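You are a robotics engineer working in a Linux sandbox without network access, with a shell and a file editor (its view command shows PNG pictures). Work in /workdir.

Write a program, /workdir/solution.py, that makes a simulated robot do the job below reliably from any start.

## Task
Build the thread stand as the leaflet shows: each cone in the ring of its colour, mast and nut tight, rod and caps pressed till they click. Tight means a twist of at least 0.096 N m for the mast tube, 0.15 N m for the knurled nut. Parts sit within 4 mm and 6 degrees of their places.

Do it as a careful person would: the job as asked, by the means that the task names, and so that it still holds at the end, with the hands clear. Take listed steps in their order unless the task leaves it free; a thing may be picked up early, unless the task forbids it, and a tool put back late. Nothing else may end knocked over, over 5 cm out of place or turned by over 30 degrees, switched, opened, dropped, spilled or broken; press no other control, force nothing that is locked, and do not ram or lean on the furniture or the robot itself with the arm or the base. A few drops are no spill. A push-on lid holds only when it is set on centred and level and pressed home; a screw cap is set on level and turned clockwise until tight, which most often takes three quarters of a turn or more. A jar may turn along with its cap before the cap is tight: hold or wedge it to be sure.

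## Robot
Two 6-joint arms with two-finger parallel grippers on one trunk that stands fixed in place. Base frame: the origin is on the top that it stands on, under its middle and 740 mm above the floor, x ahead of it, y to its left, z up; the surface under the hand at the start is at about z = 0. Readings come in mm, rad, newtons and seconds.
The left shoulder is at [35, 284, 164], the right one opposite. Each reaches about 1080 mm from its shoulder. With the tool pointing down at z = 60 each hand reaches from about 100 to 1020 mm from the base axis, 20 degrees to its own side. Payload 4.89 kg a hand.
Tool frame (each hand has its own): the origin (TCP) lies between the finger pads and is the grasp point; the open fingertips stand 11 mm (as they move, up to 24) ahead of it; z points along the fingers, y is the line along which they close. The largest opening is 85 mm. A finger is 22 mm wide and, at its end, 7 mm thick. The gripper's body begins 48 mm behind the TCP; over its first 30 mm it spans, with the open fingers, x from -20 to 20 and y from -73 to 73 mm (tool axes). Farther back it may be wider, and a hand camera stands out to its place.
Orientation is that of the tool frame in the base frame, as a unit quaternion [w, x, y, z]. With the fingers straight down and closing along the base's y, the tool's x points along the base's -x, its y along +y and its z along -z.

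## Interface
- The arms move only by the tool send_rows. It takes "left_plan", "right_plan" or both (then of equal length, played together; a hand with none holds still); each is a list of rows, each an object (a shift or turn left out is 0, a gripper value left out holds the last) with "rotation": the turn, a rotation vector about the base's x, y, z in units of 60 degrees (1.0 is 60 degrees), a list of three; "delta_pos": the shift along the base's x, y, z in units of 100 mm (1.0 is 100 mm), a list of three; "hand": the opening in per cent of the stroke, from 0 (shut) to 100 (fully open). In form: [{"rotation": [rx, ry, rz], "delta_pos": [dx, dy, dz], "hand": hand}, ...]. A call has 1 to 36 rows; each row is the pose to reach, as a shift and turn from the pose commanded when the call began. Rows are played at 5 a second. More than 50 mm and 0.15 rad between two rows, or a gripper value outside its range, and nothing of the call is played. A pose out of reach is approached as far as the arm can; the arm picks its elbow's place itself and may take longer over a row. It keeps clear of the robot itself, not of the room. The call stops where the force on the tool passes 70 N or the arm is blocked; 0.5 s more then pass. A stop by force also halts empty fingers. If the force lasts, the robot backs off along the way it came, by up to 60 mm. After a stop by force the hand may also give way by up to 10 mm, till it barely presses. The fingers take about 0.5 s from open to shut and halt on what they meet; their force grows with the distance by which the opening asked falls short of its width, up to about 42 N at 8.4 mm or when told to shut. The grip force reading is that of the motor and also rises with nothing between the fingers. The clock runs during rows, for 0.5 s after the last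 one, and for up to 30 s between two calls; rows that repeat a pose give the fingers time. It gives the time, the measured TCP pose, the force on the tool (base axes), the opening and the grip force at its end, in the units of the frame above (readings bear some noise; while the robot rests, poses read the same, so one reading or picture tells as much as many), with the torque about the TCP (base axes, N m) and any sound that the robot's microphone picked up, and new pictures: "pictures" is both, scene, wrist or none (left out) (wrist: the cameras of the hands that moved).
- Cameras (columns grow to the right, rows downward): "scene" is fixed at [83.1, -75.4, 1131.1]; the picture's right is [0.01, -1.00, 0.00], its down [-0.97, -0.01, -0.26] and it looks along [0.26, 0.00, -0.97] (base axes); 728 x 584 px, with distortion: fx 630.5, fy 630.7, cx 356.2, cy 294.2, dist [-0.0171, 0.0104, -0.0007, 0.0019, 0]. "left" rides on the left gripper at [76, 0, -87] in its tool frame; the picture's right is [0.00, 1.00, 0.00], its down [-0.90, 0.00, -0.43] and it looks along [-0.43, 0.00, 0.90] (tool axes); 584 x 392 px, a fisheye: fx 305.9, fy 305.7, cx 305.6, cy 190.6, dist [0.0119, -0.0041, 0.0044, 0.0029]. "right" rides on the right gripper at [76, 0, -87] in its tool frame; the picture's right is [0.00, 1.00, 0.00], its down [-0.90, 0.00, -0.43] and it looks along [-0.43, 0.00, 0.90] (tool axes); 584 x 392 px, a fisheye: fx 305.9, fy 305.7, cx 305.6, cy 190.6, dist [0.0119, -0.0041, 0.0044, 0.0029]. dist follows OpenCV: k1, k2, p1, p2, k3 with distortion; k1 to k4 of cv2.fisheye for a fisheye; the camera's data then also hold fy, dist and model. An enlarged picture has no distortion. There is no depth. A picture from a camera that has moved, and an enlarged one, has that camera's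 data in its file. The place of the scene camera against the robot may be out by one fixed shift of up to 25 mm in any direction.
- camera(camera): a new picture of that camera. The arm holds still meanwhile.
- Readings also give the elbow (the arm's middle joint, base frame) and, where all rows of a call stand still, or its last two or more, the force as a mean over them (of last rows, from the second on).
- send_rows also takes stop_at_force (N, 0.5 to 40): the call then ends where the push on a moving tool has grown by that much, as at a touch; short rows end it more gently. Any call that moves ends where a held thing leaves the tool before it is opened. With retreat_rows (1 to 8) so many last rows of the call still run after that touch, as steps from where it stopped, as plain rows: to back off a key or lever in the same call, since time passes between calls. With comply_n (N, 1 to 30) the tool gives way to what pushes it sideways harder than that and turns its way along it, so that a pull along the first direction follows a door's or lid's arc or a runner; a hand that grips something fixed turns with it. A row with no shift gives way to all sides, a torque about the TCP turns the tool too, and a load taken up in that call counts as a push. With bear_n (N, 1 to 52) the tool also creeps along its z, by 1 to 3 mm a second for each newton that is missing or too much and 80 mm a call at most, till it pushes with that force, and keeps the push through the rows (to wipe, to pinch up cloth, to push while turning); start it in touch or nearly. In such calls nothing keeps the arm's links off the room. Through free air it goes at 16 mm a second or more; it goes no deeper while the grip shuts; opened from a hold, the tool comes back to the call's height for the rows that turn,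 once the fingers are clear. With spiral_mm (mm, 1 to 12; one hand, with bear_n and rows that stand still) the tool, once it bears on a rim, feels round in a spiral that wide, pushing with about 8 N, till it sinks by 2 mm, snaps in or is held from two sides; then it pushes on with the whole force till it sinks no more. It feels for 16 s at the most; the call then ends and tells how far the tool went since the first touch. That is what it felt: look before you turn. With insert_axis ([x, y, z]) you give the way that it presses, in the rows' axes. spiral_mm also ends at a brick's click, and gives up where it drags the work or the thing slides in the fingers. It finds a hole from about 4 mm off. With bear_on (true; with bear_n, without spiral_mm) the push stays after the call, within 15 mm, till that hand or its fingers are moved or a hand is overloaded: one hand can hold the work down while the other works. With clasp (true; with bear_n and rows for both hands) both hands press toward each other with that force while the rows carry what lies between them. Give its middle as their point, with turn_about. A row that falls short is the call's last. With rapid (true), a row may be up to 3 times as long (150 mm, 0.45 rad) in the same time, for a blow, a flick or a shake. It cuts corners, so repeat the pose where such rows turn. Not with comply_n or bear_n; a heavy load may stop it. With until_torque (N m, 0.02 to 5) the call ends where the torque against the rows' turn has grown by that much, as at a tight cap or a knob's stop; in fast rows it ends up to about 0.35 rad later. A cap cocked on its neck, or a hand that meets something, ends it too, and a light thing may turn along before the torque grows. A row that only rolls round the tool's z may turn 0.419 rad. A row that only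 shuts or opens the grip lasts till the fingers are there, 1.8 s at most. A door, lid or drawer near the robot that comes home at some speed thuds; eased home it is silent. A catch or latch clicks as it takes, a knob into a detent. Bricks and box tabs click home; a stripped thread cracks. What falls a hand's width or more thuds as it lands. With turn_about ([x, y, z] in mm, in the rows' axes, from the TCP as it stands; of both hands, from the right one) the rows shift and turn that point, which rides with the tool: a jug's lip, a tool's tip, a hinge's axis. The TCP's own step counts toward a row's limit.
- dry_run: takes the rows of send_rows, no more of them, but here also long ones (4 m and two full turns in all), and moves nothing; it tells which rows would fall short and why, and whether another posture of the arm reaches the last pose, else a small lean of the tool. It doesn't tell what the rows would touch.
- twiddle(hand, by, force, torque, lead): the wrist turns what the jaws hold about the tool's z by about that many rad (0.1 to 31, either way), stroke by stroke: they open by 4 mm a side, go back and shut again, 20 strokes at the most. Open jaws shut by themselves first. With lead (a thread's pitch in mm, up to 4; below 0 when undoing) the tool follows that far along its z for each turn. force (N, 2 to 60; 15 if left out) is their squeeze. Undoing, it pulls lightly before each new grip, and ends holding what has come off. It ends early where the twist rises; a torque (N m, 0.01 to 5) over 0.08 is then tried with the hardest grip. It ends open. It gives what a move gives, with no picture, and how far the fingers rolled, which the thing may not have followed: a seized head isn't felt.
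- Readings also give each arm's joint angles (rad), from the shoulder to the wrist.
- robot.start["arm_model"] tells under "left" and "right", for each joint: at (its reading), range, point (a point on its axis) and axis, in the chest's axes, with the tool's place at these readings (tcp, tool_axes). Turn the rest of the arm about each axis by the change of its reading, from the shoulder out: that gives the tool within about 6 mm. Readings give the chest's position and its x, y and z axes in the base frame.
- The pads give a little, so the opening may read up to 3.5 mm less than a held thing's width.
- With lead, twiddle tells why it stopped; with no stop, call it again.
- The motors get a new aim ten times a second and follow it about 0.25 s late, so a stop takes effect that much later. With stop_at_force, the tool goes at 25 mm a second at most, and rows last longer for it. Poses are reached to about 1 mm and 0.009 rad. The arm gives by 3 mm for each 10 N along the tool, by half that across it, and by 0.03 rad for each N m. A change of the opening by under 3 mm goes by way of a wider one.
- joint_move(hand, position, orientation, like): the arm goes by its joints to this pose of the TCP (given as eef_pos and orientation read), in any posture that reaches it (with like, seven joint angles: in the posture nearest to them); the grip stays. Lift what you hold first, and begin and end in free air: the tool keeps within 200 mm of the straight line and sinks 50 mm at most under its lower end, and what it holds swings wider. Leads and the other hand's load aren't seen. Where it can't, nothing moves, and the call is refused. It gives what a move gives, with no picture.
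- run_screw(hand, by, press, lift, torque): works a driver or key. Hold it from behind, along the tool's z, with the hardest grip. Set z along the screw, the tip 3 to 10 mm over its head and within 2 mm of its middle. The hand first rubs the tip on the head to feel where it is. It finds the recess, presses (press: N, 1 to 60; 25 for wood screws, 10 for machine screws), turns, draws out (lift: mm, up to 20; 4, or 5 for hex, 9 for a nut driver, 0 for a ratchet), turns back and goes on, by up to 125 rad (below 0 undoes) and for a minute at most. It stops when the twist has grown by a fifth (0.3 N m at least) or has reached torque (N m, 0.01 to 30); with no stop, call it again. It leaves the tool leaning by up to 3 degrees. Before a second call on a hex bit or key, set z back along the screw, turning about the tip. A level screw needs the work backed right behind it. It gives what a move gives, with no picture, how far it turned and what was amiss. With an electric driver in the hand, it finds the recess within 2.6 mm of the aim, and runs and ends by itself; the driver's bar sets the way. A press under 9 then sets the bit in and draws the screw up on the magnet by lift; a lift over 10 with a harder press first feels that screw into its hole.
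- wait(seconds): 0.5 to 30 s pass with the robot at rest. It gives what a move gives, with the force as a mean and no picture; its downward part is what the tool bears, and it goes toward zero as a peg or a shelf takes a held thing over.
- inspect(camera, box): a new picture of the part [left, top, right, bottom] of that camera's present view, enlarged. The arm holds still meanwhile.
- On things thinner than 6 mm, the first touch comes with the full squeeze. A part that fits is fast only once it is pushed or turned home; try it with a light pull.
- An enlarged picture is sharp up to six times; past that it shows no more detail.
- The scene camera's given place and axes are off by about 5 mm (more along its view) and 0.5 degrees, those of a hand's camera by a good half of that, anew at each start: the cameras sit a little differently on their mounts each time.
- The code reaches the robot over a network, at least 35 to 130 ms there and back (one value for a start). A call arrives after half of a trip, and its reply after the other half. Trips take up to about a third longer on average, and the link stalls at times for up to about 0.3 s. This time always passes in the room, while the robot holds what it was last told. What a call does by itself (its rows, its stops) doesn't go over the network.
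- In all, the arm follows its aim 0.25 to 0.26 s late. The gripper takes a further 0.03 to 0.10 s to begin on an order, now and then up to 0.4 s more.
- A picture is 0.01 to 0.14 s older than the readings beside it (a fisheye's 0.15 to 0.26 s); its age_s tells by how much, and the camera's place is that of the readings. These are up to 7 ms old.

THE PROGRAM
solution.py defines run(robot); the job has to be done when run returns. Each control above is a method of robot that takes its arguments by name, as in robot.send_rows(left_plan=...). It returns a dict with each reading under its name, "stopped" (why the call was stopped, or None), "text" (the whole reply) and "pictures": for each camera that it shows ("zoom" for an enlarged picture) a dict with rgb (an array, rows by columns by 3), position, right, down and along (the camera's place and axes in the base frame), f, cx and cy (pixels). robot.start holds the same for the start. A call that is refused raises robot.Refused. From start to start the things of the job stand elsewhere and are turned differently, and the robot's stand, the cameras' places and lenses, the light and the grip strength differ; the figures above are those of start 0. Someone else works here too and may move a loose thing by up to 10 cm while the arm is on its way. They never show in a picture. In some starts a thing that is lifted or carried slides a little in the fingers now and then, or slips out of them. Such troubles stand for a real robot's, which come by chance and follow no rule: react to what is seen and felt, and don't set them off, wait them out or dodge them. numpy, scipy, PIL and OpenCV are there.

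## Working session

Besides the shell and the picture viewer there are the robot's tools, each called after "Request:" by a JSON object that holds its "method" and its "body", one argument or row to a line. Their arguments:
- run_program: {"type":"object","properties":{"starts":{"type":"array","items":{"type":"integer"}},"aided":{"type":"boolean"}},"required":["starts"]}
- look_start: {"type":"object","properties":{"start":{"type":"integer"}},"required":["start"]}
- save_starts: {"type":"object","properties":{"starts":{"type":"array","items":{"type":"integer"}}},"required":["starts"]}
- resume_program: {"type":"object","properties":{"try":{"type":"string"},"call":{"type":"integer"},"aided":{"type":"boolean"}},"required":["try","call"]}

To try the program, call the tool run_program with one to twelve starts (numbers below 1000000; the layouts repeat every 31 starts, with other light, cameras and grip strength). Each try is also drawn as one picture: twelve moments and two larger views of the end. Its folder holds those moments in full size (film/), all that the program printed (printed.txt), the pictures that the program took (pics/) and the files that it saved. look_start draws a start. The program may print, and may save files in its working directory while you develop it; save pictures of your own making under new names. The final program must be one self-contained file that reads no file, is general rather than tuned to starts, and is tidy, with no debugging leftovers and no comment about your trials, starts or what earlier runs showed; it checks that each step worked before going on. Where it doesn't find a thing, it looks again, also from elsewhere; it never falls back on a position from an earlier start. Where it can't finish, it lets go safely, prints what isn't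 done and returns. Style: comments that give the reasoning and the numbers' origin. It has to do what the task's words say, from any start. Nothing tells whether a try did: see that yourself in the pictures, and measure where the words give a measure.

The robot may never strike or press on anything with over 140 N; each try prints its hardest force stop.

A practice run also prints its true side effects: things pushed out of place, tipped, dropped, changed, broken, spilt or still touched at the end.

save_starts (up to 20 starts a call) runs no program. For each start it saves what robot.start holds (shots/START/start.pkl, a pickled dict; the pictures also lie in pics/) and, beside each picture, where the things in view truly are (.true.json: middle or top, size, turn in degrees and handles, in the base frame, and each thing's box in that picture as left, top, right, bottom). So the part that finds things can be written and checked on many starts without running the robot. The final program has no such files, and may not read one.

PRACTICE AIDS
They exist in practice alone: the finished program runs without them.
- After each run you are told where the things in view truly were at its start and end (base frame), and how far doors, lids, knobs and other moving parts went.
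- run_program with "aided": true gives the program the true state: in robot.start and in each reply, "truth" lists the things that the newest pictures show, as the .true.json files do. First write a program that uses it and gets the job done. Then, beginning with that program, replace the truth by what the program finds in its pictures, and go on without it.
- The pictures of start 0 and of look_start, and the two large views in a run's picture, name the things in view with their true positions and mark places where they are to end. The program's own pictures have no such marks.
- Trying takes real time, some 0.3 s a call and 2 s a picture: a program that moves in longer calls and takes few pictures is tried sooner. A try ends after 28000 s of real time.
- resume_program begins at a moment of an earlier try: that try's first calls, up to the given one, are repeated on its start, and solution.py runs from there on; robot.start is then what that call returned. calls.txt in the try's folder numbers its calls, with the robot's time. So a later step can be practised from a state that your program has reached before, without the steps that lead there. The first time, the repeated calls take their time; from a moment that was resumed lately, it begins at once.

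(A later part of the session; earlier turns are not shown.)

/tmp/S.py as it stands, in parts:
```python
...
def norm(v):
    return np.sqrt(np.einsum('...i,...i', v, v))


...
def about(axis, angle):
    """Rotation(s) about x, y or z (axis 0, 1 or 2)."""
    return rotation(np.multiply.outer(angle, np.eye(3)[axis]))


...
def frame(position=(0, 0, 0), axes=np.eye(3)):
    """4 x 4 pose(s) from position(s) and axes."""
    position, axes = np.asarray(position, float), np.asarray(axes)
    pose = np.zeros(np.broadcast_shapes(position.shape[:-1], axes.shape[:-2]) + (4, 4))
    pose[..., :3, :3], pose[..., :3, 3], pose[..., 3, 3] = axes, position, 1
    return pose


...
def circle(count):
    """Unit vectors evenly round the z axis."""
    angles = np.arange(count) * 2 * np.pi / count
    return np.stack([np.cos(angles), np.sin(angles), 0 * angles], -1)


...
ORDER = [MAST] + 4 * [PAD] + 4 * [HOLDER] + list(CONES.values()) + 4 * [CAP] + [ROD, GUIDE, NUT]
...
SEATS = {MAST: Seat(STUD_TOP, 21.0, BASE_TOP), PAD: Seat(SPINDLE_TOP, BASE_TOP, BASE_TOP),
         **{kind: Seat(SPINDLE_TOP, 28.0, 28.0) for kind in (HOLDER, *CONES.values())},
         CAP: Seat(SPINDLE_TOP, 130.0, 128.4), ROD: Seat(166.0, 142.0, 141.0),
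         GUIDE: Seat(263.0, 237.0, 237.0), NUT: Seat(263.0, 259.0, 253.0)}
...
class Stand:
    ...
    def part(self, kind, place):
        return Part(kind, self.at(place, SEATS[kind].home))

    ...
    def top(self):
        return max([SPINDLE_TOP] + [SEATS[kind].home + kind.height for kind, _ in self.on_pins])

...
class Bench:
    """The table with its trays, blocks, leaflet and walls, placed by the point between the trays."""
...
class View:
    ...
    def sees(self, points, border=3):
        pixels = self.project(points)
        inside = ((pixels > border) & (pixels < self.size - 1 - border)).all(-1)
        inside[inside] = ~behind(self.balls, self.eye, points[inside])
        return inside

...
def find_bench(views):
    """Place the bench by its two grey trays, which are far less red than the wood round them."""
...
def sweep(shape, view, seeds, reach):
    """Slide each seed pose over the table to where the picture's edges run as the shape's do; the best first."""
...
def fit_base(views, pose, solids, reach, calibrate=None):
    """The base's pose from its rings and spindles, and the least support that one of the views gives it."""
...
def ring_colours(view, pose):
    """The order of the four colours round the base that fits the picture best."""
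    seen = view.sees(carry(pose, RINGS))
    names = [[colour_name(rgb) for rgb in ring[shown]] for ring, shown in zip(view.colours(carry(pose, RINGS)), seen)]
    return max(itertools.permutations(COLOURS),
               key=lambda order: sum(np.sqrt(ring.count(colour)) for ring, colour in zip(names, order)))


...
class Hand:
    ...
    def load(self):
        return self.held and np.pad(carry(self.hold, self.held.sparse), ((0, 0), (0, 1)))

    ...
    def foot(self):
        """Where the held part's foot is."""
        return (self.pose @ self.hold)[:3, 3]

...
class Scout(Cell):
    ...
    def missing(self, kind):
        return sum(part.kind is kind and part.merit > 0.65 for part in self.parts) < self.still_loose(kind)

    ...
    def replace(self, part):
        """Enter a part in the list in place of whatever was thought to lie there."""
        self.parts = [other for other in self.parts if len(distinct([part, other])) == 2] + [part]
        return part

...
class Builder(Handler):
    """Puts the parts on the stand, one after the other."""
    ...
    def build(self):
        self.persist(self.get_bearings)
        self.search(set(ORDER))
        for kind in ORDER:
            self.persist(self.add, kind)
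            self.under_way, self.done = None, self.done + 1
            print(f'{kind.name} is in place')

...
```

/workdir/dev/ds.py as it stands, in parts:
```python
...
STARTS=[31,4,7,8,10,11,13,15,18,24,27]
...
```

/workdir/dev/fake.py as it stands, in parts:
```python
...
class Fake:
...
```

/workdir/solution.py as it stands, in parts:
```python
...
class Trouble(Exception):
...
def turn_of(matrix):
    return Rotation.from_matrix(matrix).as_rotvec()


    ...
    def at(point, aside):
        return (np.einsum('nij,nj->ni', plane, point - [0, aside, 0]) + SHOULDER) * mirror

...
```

```bash
cd /workdir && cat > dev/lint.py <<'EOF'
# crude lint: undefined globals, unused globals/methods, long lines
import sys,symtable,builtins,ast,re
src=open(sys.argv[1]).read(); top=symtable.symtable(src,'s','exec')
defined={s.get_name() for s in top.get_symbols() if s.is_assigned() or s.is_imported() or s.is_namespace()}|set(dir(builtins))
def walk(t):
    for s in t.get_symbols():
        if s.is_global() and s.is_referenced() and s.get_name() not in defined: print('undefined',s.get_name(),'in',t.get_name(),t.get_lineno())
    for c in t.get_children(): walk(c)
walk(top)
tree=ast.parse(src)
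names=[n.name for n in ast.walk(tree) if isinstance(n,(ast.FunctionDef,ast.ClassDef))]+[s.get_name() for s in top.get_symbols() if s.is_assigned() or s.is_imported()]
for n in sorted(set(names)):
    if len(re.findall(r'\b'+n+r'\b',src))<2 and n not in('run',): print('unused',n)
attrs={n.attr for n in ast.walk(tree) if isinstance(n,ast.Attribute) and isinstance(n.ctx,ast.Store)}|set(names)|{t.id for c in ast.walk(tree) if isinstance(c,ast.ClassDef) for a in c.body if isinstance(a,ast.Assign) for t in ast.walk(a) if isinstance(t,ast.Name)}
for n in ast.walk(tree):
    if isinstance(n,ast.Attribute) and isinstance(n.value,ast.Name) and n.value.id in('self','hand') and n.attr not in attrs: print('attr?',n.attr,n.lineno)
for f in ast.walk(tree):
    if isinstance(f,ast.FunctionDef):
        st={n.id for n in ast.walk(f) if isinstance(n,ast.Name) and isinstance(n.ctx,ast.Store)}|{a.arg for a in f.args.args}; ld={n.id for n in ast.walk(f) if isinstance(n,ast.Name) and isinstance(n.ctx,ast.Load)}
        if st-ld-{'_','self','cls'}: print('unused local',f.name,st-ld-{'_','self','cls'})
print('long lines:',[i+1 for i,l in enumerate(src.splitlines()) if len(l)>120])
EOF
python3 dev/lint.py /tmp/S.py
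cat > dev/t8.py <<'EOF'
# base sweep on the data set
import sys,time; sys.path.insert(0,'/workdir/dev')
from ds import *
S=build()
for st in STARTS:
    V,T,b=load(S,st,cal=False); bt=[t for t in T if 'base' in t['name']][0]
    bench=S.Bench(b[:2]); o=[]
    fb=S.find_bench(V[:1])
    for v in V:
        if v.tag in('cal','wide','survey') and v.sees(np.array(bt['centre'][:2]+[16.])+80*S.circle(8)).mean()>.9:
            t0=time.time(); around=S.frame(bench.middle-[40,0,0])
            seeds=around@S.frame(axes=S.about(2,np.arange(-np.pi/4,np.pi/4,.04)))
            r='none'
            for i,p in enumerate(S.sweep(S.BASE,v,seeds,130)[:5]):
                pose,s=S.fit_base([v],p,[],6)
                if s>.7 or i==0: r=f'{v.tag[0]} #{i} s{s:.2f} e{S.norm(pose[:2,3]-bt["centre"][:2]):.0f} {"".join(c[0] for c in S.ring_colours(v,pose))}'
                if s>.7: break
            o.append(r)
    print(st,None if fb is None else (fb.middle-b).round()[:2],round(time.time()-t0,1),' | '.join(o))
EOF
export OMP_NUM_THREADS=1 OPENBLAS_NUM_THREADS=1; python3 dev/t8.py
```

```text
undefined self in top 493
long lines: [232, 713, 790, 1472, 1475, 1476, 1557, 1602, 1603, 1621, 1668, 1722, 1852, 1903, 1908]
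31 [0. 0.] 0.7 w #0 s0.92 e4 rypt | s #0 s0.96 e5 rypt | c #0 s0.95 e4 rypt | c #0 s0.96 e4 rypt | c #0 s0.94 e4 rypt | c #0 s0.94 e2 rypt | c #0 s0.98 e0 rypt | c #0 s0.93 e1 rypt
4 [0. 0.] 0.7 w #0 s0.95 e5 tryp | s #0 s0.94 e4 tryp | s #0 s0.96 e4 tryp | c #0 s0.96 e2 tryp | c #0 s0.97 e2 tryp | c #0 s0.95 e2 tryp | c #0 s0.96 e4 tryp | c #0 s0.99 e4 tryp | c #0 s0.95 e4 tryp
7 [0. 0.] 0.7 w #0 s0.90 e7 rypt | s #0 s0.91 e5 rypt | s #0 s0.94 e4 rypt | c #0 s0.95 e6 rypt | c #0 s0.95 e5 rypt | c #0 s0.92 e4 rypt | c #0 s0.95 e1 rypt | c #0 s0.98 e2 rypt | c #0 s0.95 e2 rypt
8 [0. 0.] 0.7 w #0 s0.93 e9 rypt | c #0 s0.96 e7 rypt | c #0 s0.96 e8 rypt | c #0 s0.93 e8 rypt | s #0 s0.99 e5 rypt | c #0 s0.96 e4 rypt | c #0 s0.99 e4 rypt | c #0 s0.95 e4 rypt
10 [0. 0.] 0.6 w #0 s0.88 e3 rypt | s #0 s0.91 e3 rypt | c #0 s0.95 e3 rypt | c #0 s0.92 e3 rypt | c #0 s0.91 e2 rypt | s #0 s0.94 e32 rypt | c #0 s0.93 e33 rypt | c #0 s0.98 e33 rypt | c #0 s0.93 e31 rypt
11 [0. 0.] 0.7 w #0 s0.95 e4 yptr | s #0 s0.95 e2 yptr | c #0 s0.95 e2 yptr | c #0 s0.94 e2 yptr | c #0 s0.91 e1 yptr | c #0 s0.97 e1 yptr | c #0 s0.99 e2 yptr | c #0 s0.94 e2 yptr
13 [0. 0.] 0.7 w #0 s0.90 e2 rypt | s #0 s0.94 e2 rypt | c #0 s0.94 e3 rypt | c #0 s0.93 e3 rypt | c #0 s0.88 e2 rypt | s #0 s0.98 e4 rypt | c #0 s0.95 e4 rypt | c #0 s0.99 e4 rypt | c #0 s0.91 e4 rypt
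15 [0. 0.] 0.7 w #0 s0.95 e5 rypt | s #0 s0.93 e4 rypt | c #0 s0.95 e4 rypt | c #0 s0.92 e6 rypt | c #0 s0.94 e5 rypt | c #0 s0.97 e3 rypt | c #0 s0.98 e4 rypt | c #0 s0.95 e5 rypt
18 [0. 0.] 0.6 w #0 s0.85 e7 rypt | s #0 s0.84 e5 rypt | c #0 s0.95 e2 rypt | c #0 s0.88 e1 rypt | c #0 s0.94 e3 rypt | s #0 s0.98 e2 rypt | c #0 s0.97 e3 rypt | c #0 s0.99 e3 rypt | c #0 s0.94 e2 rypt
24 [0. 0.] 0.6 w #0 s0.96 e3 rypt | c #0 s0.97 e2 rypt | c #0 s0.96 e2 rypt | c #0 s0.94 e2 rypt | s #0 s0.97 e5 rypt | c #0 s0.96 e1 rypt | c #0 s0.99 e3 rypt | c #0 s0.95 e1 rypt
27 [0. 0.] 0.6 w #0 s0.92 e2 yptr | c #0 s0.96 e3 yptr | c #0 s0.94 e3 yptr | c #0 s0.91 e3 yptr | c #0 s0.97 e5 yptr | c #0 s0.99 e4 yptr | c #0 s0.94 e2 yptr
```

```bash
cd /workdir && cat > dev/p/p9_dev.py <<'EOF'


# ======================= development hooks (not part of the final program) =======================
import sys as _sys, pickle as _pickle, time as _time, traceback as _tb
_run = run
_G = {'n': 0, 't': 0.0, 'truth': None, 'b': None}


def _log(*a):
    print(f"[{_G['n']} {_G['t']:.0f}s]", *a)


def _r(x, d=1):
    return np.round(np.asarray(x, float), d).tolist()


class _Rec:
    def __init__(self, robot):
        self._robot, self.start, self.Refused = robot, robot.start, robot.Refused
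        self._f = open('calls.pkl', 'wb')

    def __getattr__(self, name):
        def call(**k):
            _G['n'] += 1
            reply = getattr(self._robot, name)(**k)
            _G['t'] = reply.get('time', _G['t']) or _G['t']
            if name in ('camera', 'inspect'):
                _G['truth'] = reply.get('truth')
            if reply.get('heard'):
                _log('HEARD', reply['heard'])
            if reply.get('stopped') and 'stop_at_force' not in k:
                _log('STOPPED', name, reply['stopped'][:150])
            if name == 'twiddle':
                h = k['hand']
                _log('twiddle', {q: reply.get(q) for q in ('fingers rolled', 'strokes')}, 'z', reply[h + '_eef_pos'][2], 'M', reply[h + '_moment'])
            _pickle.dump((_G['n'], name, k, {q: v for q, v in reply.items() if q not in ('pictures', 'truth')}), self._f)
            self._f.flush()
            return reply
        return call


def _wrap(owner, name, after):
    inner = owner[name] if isinstance(owner, dict) else getattr(owner, name)

    def outer(*a, **k):
        pre = _G['b'] and {h.name: h.hold for h in _G['b'].hands}, _G['b'] and _G['b'].stand and _G['b'].stand.pose
        t0 = _time.process_time()
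        result = inner(*a, **k)
        _G['pre'] = pre
        try:
            text = after(result, *a, **k)
        except Exception:
            text = 'LOGERR ' + _tb.format_exc()[-200:]
        if text is not None:
            cpu = _time.process_time() - t0
            _log(name, text, f'(cpu {cpu:.0f})' if cpu > 4 else '')
        return result
    if isinstance(owner, dict):
        owner[name] = outer
    else:
        setattr(owner, name, outer)


def _tilt(pose):
    return round(float(np.degrees(np.arccos(np.clip(pose[2, 2], -1, 1)))))


def _p(part):
    return part and f'{part.kind.name}{_r(part.middle, 0)} t{_tilt(part.pose)} m{part.merit:.2f}'.replace('.0,', ',').replace('.0]', ']')


def _snap(view, hand, points=None):
    b = _G['b']
    _pickle.dump(dict(n=_G['n'], hand=hand.name, by=[f.name for f in _tb.extract_stack() if f.name not in ('outer', '_snap')][-3:],
                      view={k: v for k, v in view.__dict__.items() if k != 'rgb'}, readings=dict(hand.readings, pictures=None),
                      hands={h.name: dict(aim=h.aim, correction=h.correction, calibrated=h.calibrated, held=h.held and h.held.name, hold=h.hold, width=h.width, mount=h.mount) for h in b.hands},
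                      bench=b.bench and b.bench.__dict__, stand=b.stand and (b.stand.pose, b.stand.colours, [(k.name, p) for k, p in b.stand.on_pins]),
                      parts=[(p.kind.name, p.pose, p.merit) for p in b.parts], truth=_G['truth'], done=b.done), _G['f'])
    _G['f'].flush()


def run(robot):
    _sys.stdout = open('out.txt', 'w', buffering=1)
    _G['f'] = open('snaps.pkl', 'wb')
    _pickle.dump(robot.start, open('start.pkl', 'wb'))
    g = globals()
    _wrap(Builder, '__init__', lambda r, b, *a: _G.update(b=b))
    _wrap(Hand, 'picture', _snap)
    _wrap(g, 'fit_base', lambda r, v, p, *a, **k: f'{len(v)}v s{r[1]:.2f} d{_r(r[0][:3, 3] - p[:3, 3])}' + (f' at {_r(r[0][:3, 3])} corr {_r(k["calibrate"].correction * [1, 1, 1, 57, 57, 57])}' if k.get('calibrate') else ''))
    _wrap(g, 'find_bench', lambda r, *a: str(r and _r(r.middle)))
    _wrap(g, 'best_fit', lambda r, *a, **k: _G.update(merit=r.merit))
    _wrap(Scout, 'take_in', lambda r, *a, **k: '; '.join(map(_p, r)))
    _wrap(Scout, 'search', lambda r, b, *a, **k: 'missing ' + str([q.name for q in dict.fromkeys(ORDER) if b.missing(q)]))
    _wrap(Scout, 'pin_down', lambda r, b, p, *a: f'{_p(r)} d{_r(r.middle - p.middle)}')
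    _wrap(Scout, 'measure_hold', lambda r, b, h: f"m{_G['merit']:.2f} foot{_r(h.hold[:3, 3])} d{_r(h.hold[:3, 3] - _G['pre'][0][h.name][:3, 3])} axis{_r(57.3 * h.hold[:2, 2])}")
    _wrap(Handler, 'plan_grasp', lambda r, b, p, *a: str(r and f'{p.kind.name} {r.hand.name} c{r.cost:.0f} lean{180 - _tilt(r.pose)} open{r.opening:.0f} direct={r.direct}'))
    _wrap(Handler, 'close_on', lambda r, b, h, p, pose, *a: f'{p.kind.name} w{h.width:.1f} off{_r(h.pose[:3, 3] - pose[:3, 3])} F{_r(h.force)}')
    _wrap(Handler, 'set_down', lambda r, b, h: _p(b.parts[-1]))
    _wrap(Builder, 'measure_pin', lambda r, b, h, place: f'place {place} d{_r(r - b.stand.at(place, SEATS[h.held].pin)[:3, 3])}')
    _wrap(Hand, 'line', lambda r, h, goal, **k: f"F{k['stop_at_force']} {'touch' if r else 'free'} short{_r(h.pose[:3, 3] - goal[:3, 3])} F{_r(h.force)}" + (f' foot z{h.foot[2]:.1f} w{h.opening:.1f}' if h.held else '') if 'stop_at_force' in k else None)
    _wrap(Builder, 'peck', lambda r, b, h, top, *a: f'{h.held.name} {r} foot-top{_r(h.foot - top)}')
    _wrap(Builder, 'press', lambda r, b, h: f'{r} foot z{h.foot[2]:.1f} F{_r(h.force)}')
    _wrap(Builder, 'screw', lambda r, *a: str(r))
    _wrap(Builder, 'inspect_seat', lambda r, b, h, kind, place: f"{_p(r)} m{_G['merit']:.2f}" + (f' d{_r(r.pose[:3, 3] - b.stand.at(place, SEATS[kind].home)[:3, 3])} yaw{57.3 * turn_of(r.pose[:3, :3] @ b.stand.pose[:3, :3].T)[2]:.1f}' if r else ''))
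    t0 = _time.time()
    try:
        _run(_Rec(robot))
    except Exception:
        _log('CRASH', _tb.format_exc())
    _log(f'END wall {_time.time() - t0:.0f} cpu {_time.process_time():.0f}')
EOF
cat > dev/build.sh <<'EOF'
#!/bin/bash
# usage: dev/build.sh [final]
cd /workdir
if [ "$1" = final ]; then cat dev/p/p[0-8]*.py > solution.py; else cat dev/p/p[0-9]*.py > solution.py; fi
cat dev/p/p[0-8]*.py > /tmp/lint_me.py; python3 dev/lint.py /tmp/lint_me.py | grep -v 'self in top'
EOF
chmod +x dev/build.sh; dev/build.sh
cat > /tmp/smoke.py <<'EOF'
import sys,os; sys.path.insert(0,'/workdir/dev')
from ds import *
from fake import Fake
S=build('p[0-9]'); os.makedirs('/tmp/smoke',exist_ok=True); os.chdir('/tmp/smoke')
import signal; signal.signal(signal.SIGALRM,lambda *a:1/0); signal.alarm(40)
S.run(Fake(S,0))
EOF
export OMP_NUM_THREADS=1 OPENBLAS_NUM_THREADS=1; python3 /tmp/smoke.py; head -c 2500 /tmp/smoke/out.txt
```

```text
long lines: [232, 713, 790, 1472, 1475, 1476, 1557, 1602, 1603, 1621, 1668, 1722, 1852, 1903, 1908]
[10 23s] find_bench None 
[20 43s] find_bench None 
setback: the trays are not to be seen
[30 63s] find_bench None 
[40 83s] find_bench None 
setback: the trays are not to be seen
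[50 104s] find_bench None 
[60 124s] find_bench None 
setback: the trays are not to be seen
[70 145s] find_bench None 
[80 165s] find_bench None 
setback: the trays are not to be seen
[90 186s] find_bench None 
[100 206s] find_bench None 
setback: the trays are not to be seen
[110 227s] find_bench None 
[120 247s] find_bench None 
setback: the trays are not to be seen
[130 267s] find_bench None 
[140 287s] find_bench None 
setback: the trays are not to be seen
[150 308s] find_bench None 
[160 328s] find_bench None 
setback: the trays are not to be seen
[170 349s] find_bench None 
[180 369s] find_bench None 
setback: the trays are not to be seen
Stopped: nine attempts failed. Not done: mast, pad, pad, pad, pad, holder, holder, holder, holder, red cone, teal cone, yellow cone, purple cone, cap, cap, cap, cap, rod, guide, nut
[180 369s] END wall 8 cpu 9
```

```bash
cd /workdir && python3 - <<'EOF'
import re
p='dev/p/p9_dev.py'; s=open(p).read()
s=s.replace("""    t0 = _time.time()
    try:
        _run""","""    t0 = _time.time()
    _recover = Builder.recover

    def recover(b):
        _G['sb'] = _G.get('sb', 0) + 1
        if _G['sb'] > _MAX_SETBACKS or _time.time() - t0 > _MAX_WALL:
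            raise RuntimeError('dev limit')
        _recover(b)
    Builder.recover = recover
    try:
        _run""").replace("_run = run\n","_run = run\n_MAX_SETBACKS, _MAX_WALL = 8, 3000\n")
open(p,'w').write(s)
EOF
dev/build.sh
export OMP_NUM_THREADS=1 OPENBLAS_NUM_THREADS=1; (nohup python3 dev/plan_test.py $(seq 0 30) > /tmp/plan_all.txt 2>&1 &)
```

```text
long lines: [232, 713, 790, 1472, 1475, 1476, 1557, 1602, 1603, 1621, 1668, 1722, 1852, 1903, 1908]
```

Request:
{"method": "run_program", "body": {
  "starts": [32,33,34,37,42,44],
  "aided": true
}}

```text
start 32: the program ran to its end; ended at 421 s after 209 calls; force stops 0; side effects: none; picture: runs/019_start32/film.png
truly, at the start (base frame, mm): thread stand base middle [402.0, -149.0, 71.0], turned -177.0 degrees; felt pad middle [248.0, 333.0, 6.0], turned 106.0 degrees; cone holder middle [223.0, -162.0, 19.0], turned -164.0 degrees; thread cone middle [391.0, 0.0, 58.0], turned -14.0 degrees; felt pad middle [159.0, 158.0, 6.0], turned 74.0 degrees; cone holder middle [403.0, -284.0, 19.0], turned -3.0 degrees; thread cone middle [575.0, 96.0, 50.0], turned -84.0 degrees; felt pad middle [647.0, 238.0, 6.0], turned -52.0 degrees; cone holder middle [404.0, -686.0, 19.0], turned -104.0 degrees; thread cone middle [346.0, 338.0, 50.0], turned -114.0 degrees; felt pad middle [112.0, -97.0, 6.0], turned 84.0 degrees; cone holder middle [222.0, -697.0, 19.0], turned 111.0 degrees; thread cone middle [267.0, 47.0, 58.0], turned 81.0 degrees; thread guide middle [447.0, -388.0, 16.0], turned 90.0 degrees; spool cap middle [134.0, -536.0, 9.0], turned 94.0 degrees; spool cap middle [216.0, -233.0, 9.0], turned -15.0 degrees
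truly, at the end (base frame, mm): thread stand base middle [404.0, -148.0, 71.0], turned -177.0 degrees; felt pad middle [248.0, 333.0, 6.0], turned 106.0 degrees; cone holder middle [223.0, -162.0, 19.0], turned -164.0 degrees; thread cone middle [396.0, 190.0, 58.0], turned 10.0 degrees; felt pad middle [159.0, 158.0, 6.0], turned 74.0 degrees; cone holder middle [403.0, -284.0, 19.0], turned -3.0 degrees; thread cone middle [575.0, 96.0, 50.0], turned -84.0 degrees; felt pad middle [647.0, 238.0, 6.0], turned -52.0 degrees; cone holder middle [404.0, -686.0, 19.0], turned -104.0 degrees; thread cone middle [346.0, 338.0, 50.0], turned -114.0 degrees; felt pad middle [112.0, -97.0, 6.0], turned 84.0 degrees; cone holder middle [222.0, -697.0, 19.0], turned 111.0 degrees; thread cone middle [277.0, 100.0, 58.0], turned -26.0 degrees; thread guide middle [447.0, -388.0, 16.0], turned 90.0 degrees; spool cap middle [134.0, -536.0, 9.0], turned 94.0 degrees; spool cap middle [216.0, -233.0, 9.0], turned -15.0 degrees

start 33: the program ran to its end; ended at 811 s after 337 calls; force stops 0; side effects: none; picture: runs/019_start33/film.png
truly, at the start (base frame, mm): thread stand base middle [402.0, 148.0, 71.0], turned -80.0 degrees; felt pad middle [343.0, 326.0, 14.0], turned 168.0 degrees; cone holder middle [612.0, -202.0, 19.0], turned -126.0 degrees; thread cone middle [345.0, 421.0, 58.0], turned -68.0 degrees; felt pad middle [215.0, 168.0, 6.0], turned -173.0 degrees; cone holder middle [278.0, -200.0, 27.0], turned -45.0 degrees; thread cone middle [551.0, 524.0, 50.0], turned -135.0 degrees; felt pad middle [194.0, 328.0, 14.0], turned -79.0 degrees; cone holder middle [395.0, -179.0, 27.0], turned -150.0 degrees; thread cone middle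 [312.0, 511.0, 58.0], turned -25.0 degrees; felt pad middle [454.0, 329.0, 14.0], turned -12.0 degrees; cone holder middle [262.0, -6.0, 25.0], turned -148.0 degrees; thread cone middle [228.0, 244.0, 54.0], turned 87.0 degrees; thread guide middle [447.0, -41.0, 16.0], turned -10.0 degrees; spool cap middle [276.0, -285.0, 17.0], turned -143.0 degrees; spool cap middle [336.0, -49.0, 17.0], turned -171.0 degrees
truly, at the end (base frame, mm): thread stand base middle [402.0, 148.0, 71.0], turned -80.0 degrees; felt pad middle [346.0, 187.0, 22.0], turned 133.0 degrees; cone holder middle [612.0, -202.0, 19.0], turned -126.0 degrees; thread cone middle [345.0, 421.0, 58.0], turned -68.0 degrees; felt pad middle [364.0, 92.0, 22.0], turned 169.0 degrees; cone holder middle [345.0, 187.0, 47.0], turned -35.0 degrees; thread cone middle [551.0, 524.0, 50.0], turned -135.0 degrees; felt pad middle [458.0, 109.0, 22.0], turned -98.0 degrees; cone holder middle [424.0, 158.0, 34.0], turned -126.0 degrees; thread cone middle [312.0, 511.0, 58.0], turned -25.0 degrees; felt pad middle [440.0, 204.0, 22.0], turned -20.0 degrees; cone holder middle [363.0, 93.0, 47.0], turned -140.0 degrees; thread cone middle [96.0, 132.0, 50.0], turned 98.0 degrees; thread guide middle [447.0, -41.0, 16.0], turned -10.0 degrees; spool cap middle [276.0, -285.0, 17.0], turned -143.0 degrees; spool cap middle [336.0, -49.0, 17.0], turned -171.0 degrees

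start 34: the program ran to its end; ended at 1088 s after 503 calls; force stops 0; side effects: none; picture: runs/019_start34/film.png
truly, at the start (base frame, mm): thread stand base middle [402.0, 142.0, 71.0], turned -97.0 degrees; felt pad middle [609.0, 507.0, 6.0], turned -152.0 degrees; cone holder middle [561.0, -134.0, 19.0], turned -77.0 degrees; thread cone middle [318.0, 661.0, 50.0], turned -171.0 degrees; felt pad middle [211.0, 413.0, 12.0], turned 64.0 degrees; cone holder middle [309.0, -46.0, 27.0], turned -166.0 degrees; thread cone middle [463.0, 530.0, 58.0], turned 69.0 degrees; felt pad middle [438.0, 630.0, 6.0], turned -136.0 degrees; cone holder middle [478.0, -366.0, 19.0], turned -103.0 degrees; thread cone middle [322.0, 490.0, 58.0], turned -135.0 degrees; felt pad middle [503.0, 405.0, 14.0], turned -145.0 degrees; cone holder middle [441.0, -29.0, 27.0], turned -121.0 degrees; thread cone middle [414.0, 302.0, 58.0], turned -120.0 degrees; thread guide middle [150.0, 38.0, 8.0], turned 89.0 degrees; spool cap middle [169.0, -248.0, 9.0], turned 85.0 degrees; spool cap middle [389.0, -301.0, 17.0], turned 28.0 degrees
truly, at the end (base frame, mm): thread stand base middle [401.0, 143.0, 71.0], turned -98.0 degrees; felt pad middle [443.0, 88.0, 22.0], turned 169.0 degrees; cone holder middle [455.0, 184.0, 47.0], turned -69.0 degrees; thread cone middle [454.0, 184.0, 78.0], turned 119.0 degrees; felt pad middle [347.0, 102.0, 22.0], turned -7.0 degrees; cone holder middle [361.0, 197.0, 47.0], turned -128.0 degrees; thread cone middle [442.0, 89.0, 78.0], turned 3.0 degrees; felt pad middle [361.0, 197.0, 22.0], turned 169.0 degrees; thread cone middle [360.0, 197.0, 78.0], turned 163.0 degrees; felt pad middle [456.0, 184.0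, 22.0], turned 174.0 degrees; cone holder middle [442.0, 89.0, 47.0], turned -113.0 degrees; thread cone middle [348.0, 102.0, 78.0], turned -173.0 degrees; thread guide middle [150.0, 38.0, 8.0], turned 89.0 degrees; spool cap middle [360.0, 197.0, 138.0], turned 121.0 degrees; spool cap middle [455.0, 184.0, 138.0], turned 79.0 degrees; spool cap middle [347.0, 102.0, 138.0], turned 31.0 degrees

start 37: the program ran to its end; ended at 910 s after 309 calls; force stops 0; side effects: none; picture: runs/019_start37/film.png
truly, at the start (base frame, mm): thread stand base middle [223.0, 24.0, 71.0], turned -179.0 degrees; felt pad middle [640.0, 308.0, 6.0], turned 145.0 degrees; cone holder middle [210.0, 154.0, 19.0], turned -90.0 degrees; thread cone middle [251.0, 519.0, 50.0], turned -54.0 degrees; felt pad middle [344.0, 180.0, 14.0], turned 100.0 degrees; cone holder middle [390.0, -456.0, 19.0], turned 18.0 degrees; thread cone middle [271.0, 407.0, 58.0], turned 47.0 degrees; felt pad middle [186.0, 334.0, 6.0], turned 166.0 degrees; cone holder middle [404.0, -369.0, 27.0], turned -178.0 degrees; thread cone middle [408.0, 387.0, 58.0], turned 167.0 degrees; felt pad middle [240.0, 254.0, 14.0], turned -87.0 degrees; cone holder middle [645.0, -271.0, 19.0], turned -51.0 degrees; thread cone middle [637.0, 444.0, 50.0], turned -171.0 degrees; thread guide middle [382.0, -252.0, 16.0], turned 96.0 degrees; spool cap middle [519.0, -237.0, 15.0], turned -153.0 degrees; spool cap middle [429.0, -142.0, 17.0], turned 68.0 degrees
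truly, at the end (base frame, mm): thread stand base middle [223.0, 24.0, 71.0], turned -179.0 degrees; felt pad middle [640.0, 308.0, 6.0], turned 145.0 degrees; cone holder middle [397.0, 209.0, 27.0], turned -68.0 degrees; thread cone middle [251.0, 519.0, 50.0], turned -54.0 degrees; felt pad middle [271.0, 73.0, 22.0], turned 103.0 degrees; cone holder middle [390.0, -456.0, 19.0], turned 18.0 degrees; thread cone middle [486.0, 509.0, 50.0], turned 52.0 degrees; felt pad middle [137.0, 397.0, 6.0], turned 162.0 degrees; cone holder middle [404.0, -369.0, 27.0], turned -178.0 degrees; thread cone middle [408.0, 387.0, 58.0], turned 167.0 degrees; felt pad middle [175.0, 72.0, 22.0], turned -117.0 degrees; cone holder middle [645.0, -271.0, 19.0], turned -51.0 degrees; thread cone middle [637.0, 444.0, 50.0], turned -171.0 degrees; thread guide middle [382.0, -252.0, 16.0], turned 96.0 degrees; spool cap middle [519.0, -237.0, 15.0], turned -153.0 degrees; spool cap middle [426.0, -60.0, 9.0], turned 45.0 degrees

start 42: the program ran to its end; ended at 1108 s after 540 calls; force stops 1, the hardest at 70 N; side effects: none; picture: runs/019_start42/film.png
truly, at the start (base frame, mm): thread stand base middle [327.0, 121.0, 71.0], turned -175.0 degrees; felt pad middle [313.0, 445.0, 14.0], turned -145.0 degrees; cone holder middle [414.0, -220.0, 27.0], turned 24.0 degrees; thread cone middle [515.0, 575.0, 54.0], turned -33.0 degrees; felt pad middle [373.0, 291.0, 14.0], turned 126.0 degrees; cone holder middle [576.0, -306.0, 19.0], turned -96.0 degrees; thread cone middle [247.0, 279.0, 58.0], turned 97.0 degrees; felt pad middle [296.0, 542.0, 14.0], turned -172.0 degrees; cone holder middle [355.0, -376.0, 19.0], turned 49.0 degrees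; thread cone middle [500.0, 410.0, 58.0], turned -121.0 degrees; felt pad middle [95.0, 199.0, 6.0], turned 150.0 degrees; cone holder middle [335.0, -129.0, 27.0], turned 5.0 degrees; thread cone middle [465.0, 322.0, 58.0], turned 90.0 degrees; thread guide middle [447.0, -88.0, 16.0], turned 90.0 degrees; spool cap middle [268.0, -148.0, 17.0], turned 116.0 degrees; spool cap middle [179.0, 98.0, 9.0], turned 178.0 degrees
truly, at the end (base frame, mm): thread stand base middle [327.0, 121.0, 71.0], turned -175.0 degrees; felt pad middle [379.0, 78.0, 22.0], turned 156.0 degrees; cone holder middle [378.0, 77.0, 47.0], turned 35.0 degrees; thread cone middle [379.0, 78.0, 78.0], turned -97.0 degrees; felt pad middle [371.0, 172.0, 22.0], turned 115.0 degrees; thread cone middle [283.0, 69.0, 78.0], turned 15.0 degrees; felt pad middle [283.0, 70.0, 22.0], turned 118.0 degrees; thread cone middle [372.0, 173.0, 78.0], turned -169.0 degrees; felt pad middle [275.0, 165.0, 22.0], turned 148.0 degrees; cone holder middle [283.0, 69.0, 47.0], turned 20.0 degrees; thread cone middle [275.0, 165.0, 78.0], turned 63.0 degrees; thread guide middle [447.0, -88.0, 16.0], turned 90.0 degrees; spool cap middle [379.0, 77.0, 138.0], turned 132.0 degrees; spool cap middle [283.0, 69.0, 138.0], turned -177.0 degrees; spool cap middle [275.0, 165.0, 138.0], turned 144.0 degrees; spool cap middle [210.0, -358.0, 9.0], turned -51.0 degrees

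start 44: the program ran to its end; ended at 1260 s after 598 calls; force stops 0; side effects: none; picture: runs/019_start44/film.png
truly, at the start (base frame, mm): thread stand base middle [401.0, 42.0, 71.0], turned -84.0 degrees; felt pad middle [373.0, 338.0, 14.0], turned -167.0 degrees; cone holder middle [345.0, -343.0, 27.0], turned 141.0 degrees; thread cone middle [494.0, 517.0, 50.0], turned -122.0 degrees; felt pad middle [601.0, 343.0, 6.0], turned -45.0 degrees; cone holder middle [300.0, -232.0, 27.0], turned -8.0 degrees; thread cone middle [484.0, 199.0, 58.0], turned 146.0 degrees; felt pad middle [187.0, 253.0, 6.0], turned -97.0 degrees; cone holder middle [174.0, -178.0, 19.0], turned -146.0 degrees; thread cone middle [283.0, 484.0, 55.0], turned 92.0 degrees; felt pad middle [192.0, 469.0, 6.0], turned 43.0 degrees; cone holder middle [276.0, -352.0, 27.0], turned -11.0 degrees; thread cone middle [112.0, 108.0, 50.0], turned 24.0 degrees; thread guide middle [447.0, -188.0, 16.0], turned 90.0 degrees; spool cap middle [165.0, -26.0, 9.0], turned -123.0 degrees; spool cap middle [369.0, -417.0, 14.0], turned -81.0 degrees
truly, at the end (base frame, mm): thread stand base middle [402.0, 45.0, 71.0], turned -84.0 degrees; felt pad middle [349.0, 88.0, 22.0], turned 156.0 degrees; thread cone middle [445.0, 99.0, 78.0], turned -137.0 degrees; felt pad middle [454.0, 1.0, 22.0], turned -85.0 degrees; thread cone middle [454.0, 3.0, 78.0], turned 115.0 degrees; felt pad middle [445.0, 97.0, 22.0], turned -88.0 degrees; thread cone middle [350.0, 88.0, 78.0], turned -13.0 degrees; felt pad middle [358.0, -8.0, 22.0], turned -49.0 degrees; thread cone middle [359.0, -8.0, 78.0], turned 43.0 degrees; thread guide middle [402.0, 44.0, 245.0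], turned 95.0 degrees; spool cap middle [349.0, 88.0, 139.0], turned -105.0 degrees; spool cap middle [454.0, 2.0, 138.0], turned -29.0 degrees; spool cap middle [445.0, 97.0, 138.0], turned -100.0 degrees; spool cap middle [358.0, -8.0, 138.0], turned 32.0 degrees; mast tube middle [402.0, 45.0, 91.0], turned 146.0 degrees; mast rod middle [402.0, 45.0, 202.0], turned 31.0 degrees
```

```bash
cd /workdir; for s in 32 33 34 37 42 44; do echo "== $s"; grep -E "setback|CRASH|Error|END|Stopped|built" runs/019_start$s/out.txt | cut -c1-160; done; cat /tmp/plan_all.txt | cut -c1-420
```

```text
== 32
setback: the mast sticks 4 mm short of its seat
setback: the mast sticks 5 mm short of its seat
setback: the mast slipped out of the fingers
setback: the mast is not on its pin
setback: no hand can get at the mast
setback: no hand can get at the mast
setback: no hand can get at the mast
setback: no hand can get at the mast
setback: no hand can get at the mast
Stopped: nine attempts failed. Not done: mast, pad, pad, pad, pad, holder, holder, holder, holder, red cone, teal cone, yellow cone, purple cone, cap, cap, cap,
[209 421s] CRASH Traceback (most recent call last):
    raise RuntimeError('dev limit')
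RuntimeError: dev limit
[209 421s] END wall 696 cpu 100
== 33
setback: the left pictures of the base disagree
setback: the left pictures of the base disagree
setback: the left hand cannot get at the pad
setback: the purple cone is no longer where it was
setback: the left hand cannot get at the pad
setback: no hand can get at the pad
setback: the holder and its pin do not come into line
setback: the holder is not on its pin
setback: no hand can get at the holder
[337 811s] CRASH Traceback (most recent call last):
    raise RuntimeError('dev limit')
RuntimeError: dev limit
[337 811s] END wall 1444 cpu 213
== 34
setback: the mast is not home
setback: the mast is not home
setback: the holder is no longer where it was
setback: the right hand cannot get at the rod
setback: the rod is no longer where it was
setback: the rod is no longer where it was
setback: the rod is no longer where it was
setback: the rod is no longer where it was
setback: the left hand cannot get at the rod
[503 1088s] CRASH Traceback (most recent call last):
    raise RuntimeError('dev limit')
RuntimeError: dev limit
[503 1088s] END wall 1826 cpu 182
== 37
setback: the fingers shut at 0 mm, not on the pad
setback: the pad is no longer where it was
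setback: the pad has moved between two pictures
setback: the pad is no longer where it was
setback: no hand can get at the pad
setback: the pad is no longer where it was
setback: no hand can get at the pad
setback: the pad is no longer where it was
setback: no hand can get at the pad
Stopped: nine attempts failed. Not done: pad, pad, holder, holder, holder, holder, red cone, teal cone, yellow cone, purple cone, cap, cap, cap, cap, rod, guide
[309 910s] CRASH Traceback (most recent call last):
    raise RuntimeError('dev limit')
RuntimeError: dev limit
[309 910s] END wall 1321 cpu 203
== 42
setback: no hand can get at the pad
setback: the fingers shut at 0 mm, not on the cap
setback: the fingers shut at 0 mm, not on the cap
setback: the fingers shut at 0 mm, not on the cap
setback: the fingers shut at 0 mm, not on the cap
setback: the fingers shut at 0 mm, not on the cap
setback: the fingers shut at 0 mm, not on the cap
setback: the fingers shut at 0 mm, not on the cap
setback: the fingers shut at 0 mm, not on the cap
[540 1108s] CRASH Traceback (most recent call last):
    raise RuntimeError('dev limit')
RuntimeError: dev limit
[540 1108s] END wall 1835 cpu 150
== 44
setback: the mast sticks 4 mm short of its seat
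setback: the holder slipped out of the fingers
setback: the fingers shut at 0 mm, not on the holder
setback: no free way for the left hand
setback: no free way for the left hand
setback: the right hand cannot get at the rod
setback: no hand can get at the rod
setback: the rod has moved between two pictures
setback: the nut is not home
[598 1260s] CRASH Traceback (most recent call last):
    raise RuntimeError('dev limit')
RuntimeError: dev limit
[598 1260s] END wall 2333 cpu 128
0 done 20 sim 713 cpu 40 pad r [374.  84.] 0; pad l [176. 349.] 30; holder r [ 156. -302.] 30; purple cone l [134. 179.] 75; -> aside [156.  80.  53.]; cap l [223. -51.] 0; cap r [ 443. -216.] 15
1 done 20 sim 668 cpu 31 pad r [112. -97.] 0; pad l [248. 333.] 15; holder l [ 403. -284.] 0; holder l [ 223. -162.] 0; red cone r [267.  47.] 0; cap r [ 258. -399.] 15; cap r [ 134. -536.] 30; nut r [510. 121.] 0
2 done 20 sim 692 cpu 41 pad r [343. 326.] 0; pad r [215. 168.] 0; -> aside [397. 640.  49.]; pad l [194. 328.] 30; holder l [262.  -6.] 0; cap l [336. -49.] 0; cap l [187. 100.] 0; base hidden 0.09 cap
3 done 20 sim 691 cpu 37 pad l [211. 413.] 45; holder l [441. -29.] 0; holder l [309. -46.] 0; red cone r [414. 302.] 0; cap l [ 303. -149.] 0; cap l [ 134. -104.] 0; cap r [ 169. -248.] 15; base hidden 0.09 cap
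4 done 20 sim 731 cpu 51 teal cone l [141. 272.] 15; -> aside [277. 220.  57.]; pad r [534. 104.] 0; pad l [500. 336.] 15; holder l [ 199. -137.] 0; holder r [ 139. -525.] 30; red cone r [423.  27.] 0; nut l [632. 332.] 15; -> aside [457. 340.   6.]; setback: no free way for the left hand
5 done 20 sim 735 cpu 56 yellow cone r [465. 144.] 90; -> aside [ 276. -131.   64.]; pad l [161. 259.] 15; pad l [231. 366.] 15; yellow cone r [ 276. -131.] 0; purple cone r [400. 328.] 0; cap r [ 210. -437.] 30; base hidden 0.1 cap; nut l [108. 620.] 15; -> aside [427. 590.   6.]
6 done 20 sim 730 cpu 42 pad r [344. 180.] 0; pad l [186. 334.] 30; holder l [210. 154.] 0; cap l [ 290. -172.] 0; cap l [468. -36.] 0; cap l [ 429. -142.] 0; nut l [ 85. 559.] 30; -> aside [427. 540.   6.]
7 done 4 sim 222 cpu 23 pad r [371. 133.] 0; pad r [347. 236.] 0; pad l [153. 271.] 30; setback: no free way for the right hand; pad r [ 32. 284.] 15; setback: no free way for the right hand; setback: no free way for the right hand; setback: no free way for the right hand; setback: no free way for the right hand; setback: no free way for the right hand; setback: no free way for the right hand; setback: no free way fo
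8 done 20 sim 719 cpu 41 teal cone l [169. 314.] 30; -> aside [397. 360.  57.]; pad r [424. 228.] 0; pad l [199. 219.] 15; pad l [221. 547.] 15; holder l [269. -92.] 0; holder l [ 335. -239.] 0; red cone r [332. 232.] 0; purple cone l [458. 523.] 60; base hidden 0.09 purple cone; cap r [ 253. -320.] 15; cap r [ 262. -396.] 15; cap r [ 266. -503.] 15
9 done 18 sim 676 cpu 32 teal cone l [140. 282.] 15; -> aside [397. 320.  57.]; pad r [428.  93.] 0; pad r [265. 196.] 0; holder r [ 195. -422.] 30; red cone r [462. 203.] 0; cap r [ 139. -504.] 45; setback: no hand can get at the guide; setback: no hand can get at the guide; setback: no hand can get at the guide; setback: no hand can get at the guide; setback: no hand can get at the guide; setback: no hand can get a
10 done 10 sim 432 cpu 33 pad r [ 265. -104.] 0; pad r [381. 129.] 0; pad r [278. 123.] 0; pad r [563. 168.] 0; holder r [ 147. -282.] 15; red cone r [121.  41.] 90; base hidden 0.0 red cone; nut l [159. 320.] 30; -> aside [367. 190.  14.]; setback: no hand can get at the teal cone; setback: no hand can get at the teal cone; setback: no hand can get at the teal cone; setback: no hand can get at the teal cone; setback
11 done 20 sim 707 cpu 30 -> aside [397. 640.  49.]; pad r [373. 291.] 0; pad r [ 95. 199.] 15; holder l [ 335. -129.] 0; cap l [179.  98.] 0; cap l [ 268. -148.] 0; cap l [ 153. -140.] 0; cap r [ 164. -371.] 30
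12 done 20 sim 711 cpu 37 -> aside [427. 270.  57.]; pad r [291. 213.] 0; pad l [215. 332.] 30; pad l [263. 425.] 15; yellow cone l [175. 501.] 30; cap l [168.  19.] 0; cap l [188. -67.] 0; cap r [ 229. -391.] 15; cap r [ 223. -481.] 15
13 done 20 sim 722 cpu 40 pad r [373. 338.] 0; pad l [187. 253.] 15; -> aside [457. 360.  57.]; pad l [192. 469.] 30; holder l [ 300. -232.] 0; cap l [165. -26.] 0; nut l [127. 267.] 15; -> aside [157.  30.   6.]
14 done 20 sim 702 cpu 37 pad l [208. 434.] 45; pad l [174. 564.] 15; holder l [229. 192.] 0; holder l [ 235. -189.] 0; holder l [ 609. -177.] 0; cap l [ 346. -179.] 0; cap l [  98. -181.] 15; cap r [ 134. -276.] 30
15 done 20 sim 747 cpu 44 teal cone l [199. 430.] 45; -> aside [397. 520.  57.]; pad r [435. 273.] 0; pad r [193. 226.] 15; pad r [ 95. 202.] 15; holder r [ 220. -342.] 15; cap r [281.  -5.] 30; cap r [ 123. -265.] 30; nut l [ 90. 610.] 15; -> aside [397. 640.   6.]
16 done 20 sim 720 cpu 38 pad r [319. 279.] 0; pad l [222. 414.] 15; holder l [253. -23.] 0; holder l [147.  44.] 0; holder l [ 277. -129.] 0; holder l [134. -58.] 0; yellow cone l [176. 497.] 30; cap r [ 123. -241.] 30; cap r [ 163. -332.] 30; nut l [105. 563.] 30; -> aside [397. 640.   6.]
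17 done 20 sim 705 cpu 34 teal cone l [157. 269.] 15; -> aside [217.  40.  49.]; pad l [240. 437.] 15; pad l [240. 549.] 15; holder l [347. -49.] 0; holder l [ 564. -167.] 0; holder r [ 133. -289.] 30; cap l [203. -78.] 0; cap l [106.  30.] 15
18 done 20 sim 715 cpu 43 teal cone l [168. 322.] 30; -> aside [ 67. 120.  49.]; pad r [313. 234.] 0; pad l [272. 526.] 15; holder l [134. -41.] 0; holder r [ 156. -243.] 15; holder r [ 213. -328.] 30; red cone r [213.  94.] 0; purple cone l [574. 395.] 75; base hidden 0.04 purple cone; cap l [240. -15.] 0; cap l [ 312. -118.] 0; cap l [ 263. -190.] 0
19 done 20 sim 688 cpu 44 pad r [347. 123.] 0; pad l [257. 318.] 15; holder l [ 343. -301.] 0; red cone r [465. 122.] 0; cap l [ 439. -173.] 0; cap l [491. -83.] 0; cap r [ 201. -358.] 30; nut l [258. 425.] 15; -> aside [457. 440.   6.]
20 done 20 sim 733 cpu 39 holder l [ 174. -148.] 0; red cone r [460.  87.] 0; cap l [ 108. -225.] 15; cap r [ 240. -419.] 15; cap r [ 142. -542.] 30; nut l [110. 266.] 15; -> aside [187.  40.   6.]
21 done 20 sim 691 cpu 32 pad r [481.  90.] 0; pad r [299. 135.] 0; holder r [ 141. -574.] 15; red cone r [ 212. -198.] 0; cap r [ 525. -497.] 15
22 done 20 sim 678 cpu 33 pad r [348. 141.] 0; pad l [173. 222.] 15; pad l [258. 350.] 15; holder r [ 107. -546.] 30; red cone r [ 200. -124.] 0; teal cone r [340.  31.] 0; yellow cone r [612. 120.] 0; purple cone l [477. 331.] 15; cap r [ 149. -251.] 15; cap r [ 191. -346.] 30; base hidden 0.09 cap; nut r [109. 130.] 0
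23 done 20 sim 713 cpu 36 pad r [332. 302.] 0; pad l [251. 407.] 15; holder r [ 185. -263.] 15; red cone r [407.  -6.] 0; cap l [ 317. -159.] 0; cap r [ 207. -196.] 15; nut l [116. 276.] 30; -> aside [397. 210.  14.]
24 done 20 sim 673 cpu 30 pad r [178.  -6.] 0; pad r [268. 149.] 0; pad r [181. 125.] 0; holder l [191. -88.] 0; holder l [ 395. -275.] 0; holder r [  86. -535.] 30; red cone r [424. 108.] 0; cap l [ 486. -291.] 0; cap l [ 419. -391.] 15
25 done 20 sim 671 cpu 34 pad r [237.  -2.] 0; pad l [284. 434.] 15; holder r [ 145. -261.] 15; holder r [ 233. -470.] 15; red cone r [465. 213.] 0; cap l [172. -70.] 0; cap r [ 216. -276.] 30
26 done 8 sim 1248 cpu 104 -> aside [517. 410.  49.]; pad r [348. 185.] 0; pad r [159.  61.] 0; pad l [266. 481.] 15; holder l [ 306. -162.] 0; holder r [ 147. -279.] 15; setback: no holder is to be seen; setback: no holder is to be seen; setback: no holder is to be seen; setback: no holder is to be seen; setback: no holder is to be seen; setback: no holder is to be seen; setback: no holder is to be seen; setback: no
27 done 20 sim 745 cpu 47 pad r [ 160. -187.] 0; pad l [229. 327.] 15; holder l [229. -20.] 0; holder r [ 138. -530.] 30; teal cone r [334. 331.] 90; base hidden 0.0 teal cone; yellow cone r [454.  27.] 0; cap l [ 488. -167.] 0; cap r [ 149. -345.] 30; cap r [ 177. -392.] 30; nut r [ 86. -63.] 15; -> aside [157.  40.   6.]
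28 done 16 sim 615 cpu 67 pad r [113. 247.] 15; pad r [355. 363.] 0; -> aside [377. 390.  57.]; pad l [204. 443.] 30; holder l [422. 150.] 0; holder l [ 365. -116.] 0; holder l [ 203. -177.] 0; holder l [ 450. -285.] 15; yellow cone l [188. 538.] 15; cap l [109.   2.] 0; cap l [  93. -134.] 0; setback: no free way for the left hand; setback: no free way for the left hand; setback: no free way for the left hand; setba
29 done 20 sim 711 cpu 57 red cone l [115. 240.] 15; -> aside [467. 540.  49.]; pad l [211. 289.] 15; pad l [186. 407.] 30; holder l [ 225. -179.] 0; holder r [  64. -218.] 15; holder r [ 210. -404.] 30; cap r [ 376. -113.] 15
30 done 8 sim 1195 cpu 135 -> aside [457. 300.  57.]; pad r [196. 129.] 0; pad l [280. 578.] 15; holder l [305. -25.] 0; holder r [ 166. -284.] 15; setback: no holder is to be seen; setback: no holder is to be seen; setback: no holder is to be seen; setback: no holder is to be seen; setback: no holder is to be seen; setback: no holder is to be seen; setback: no holder is to be seen; setback: no holder is to be seen; 
```

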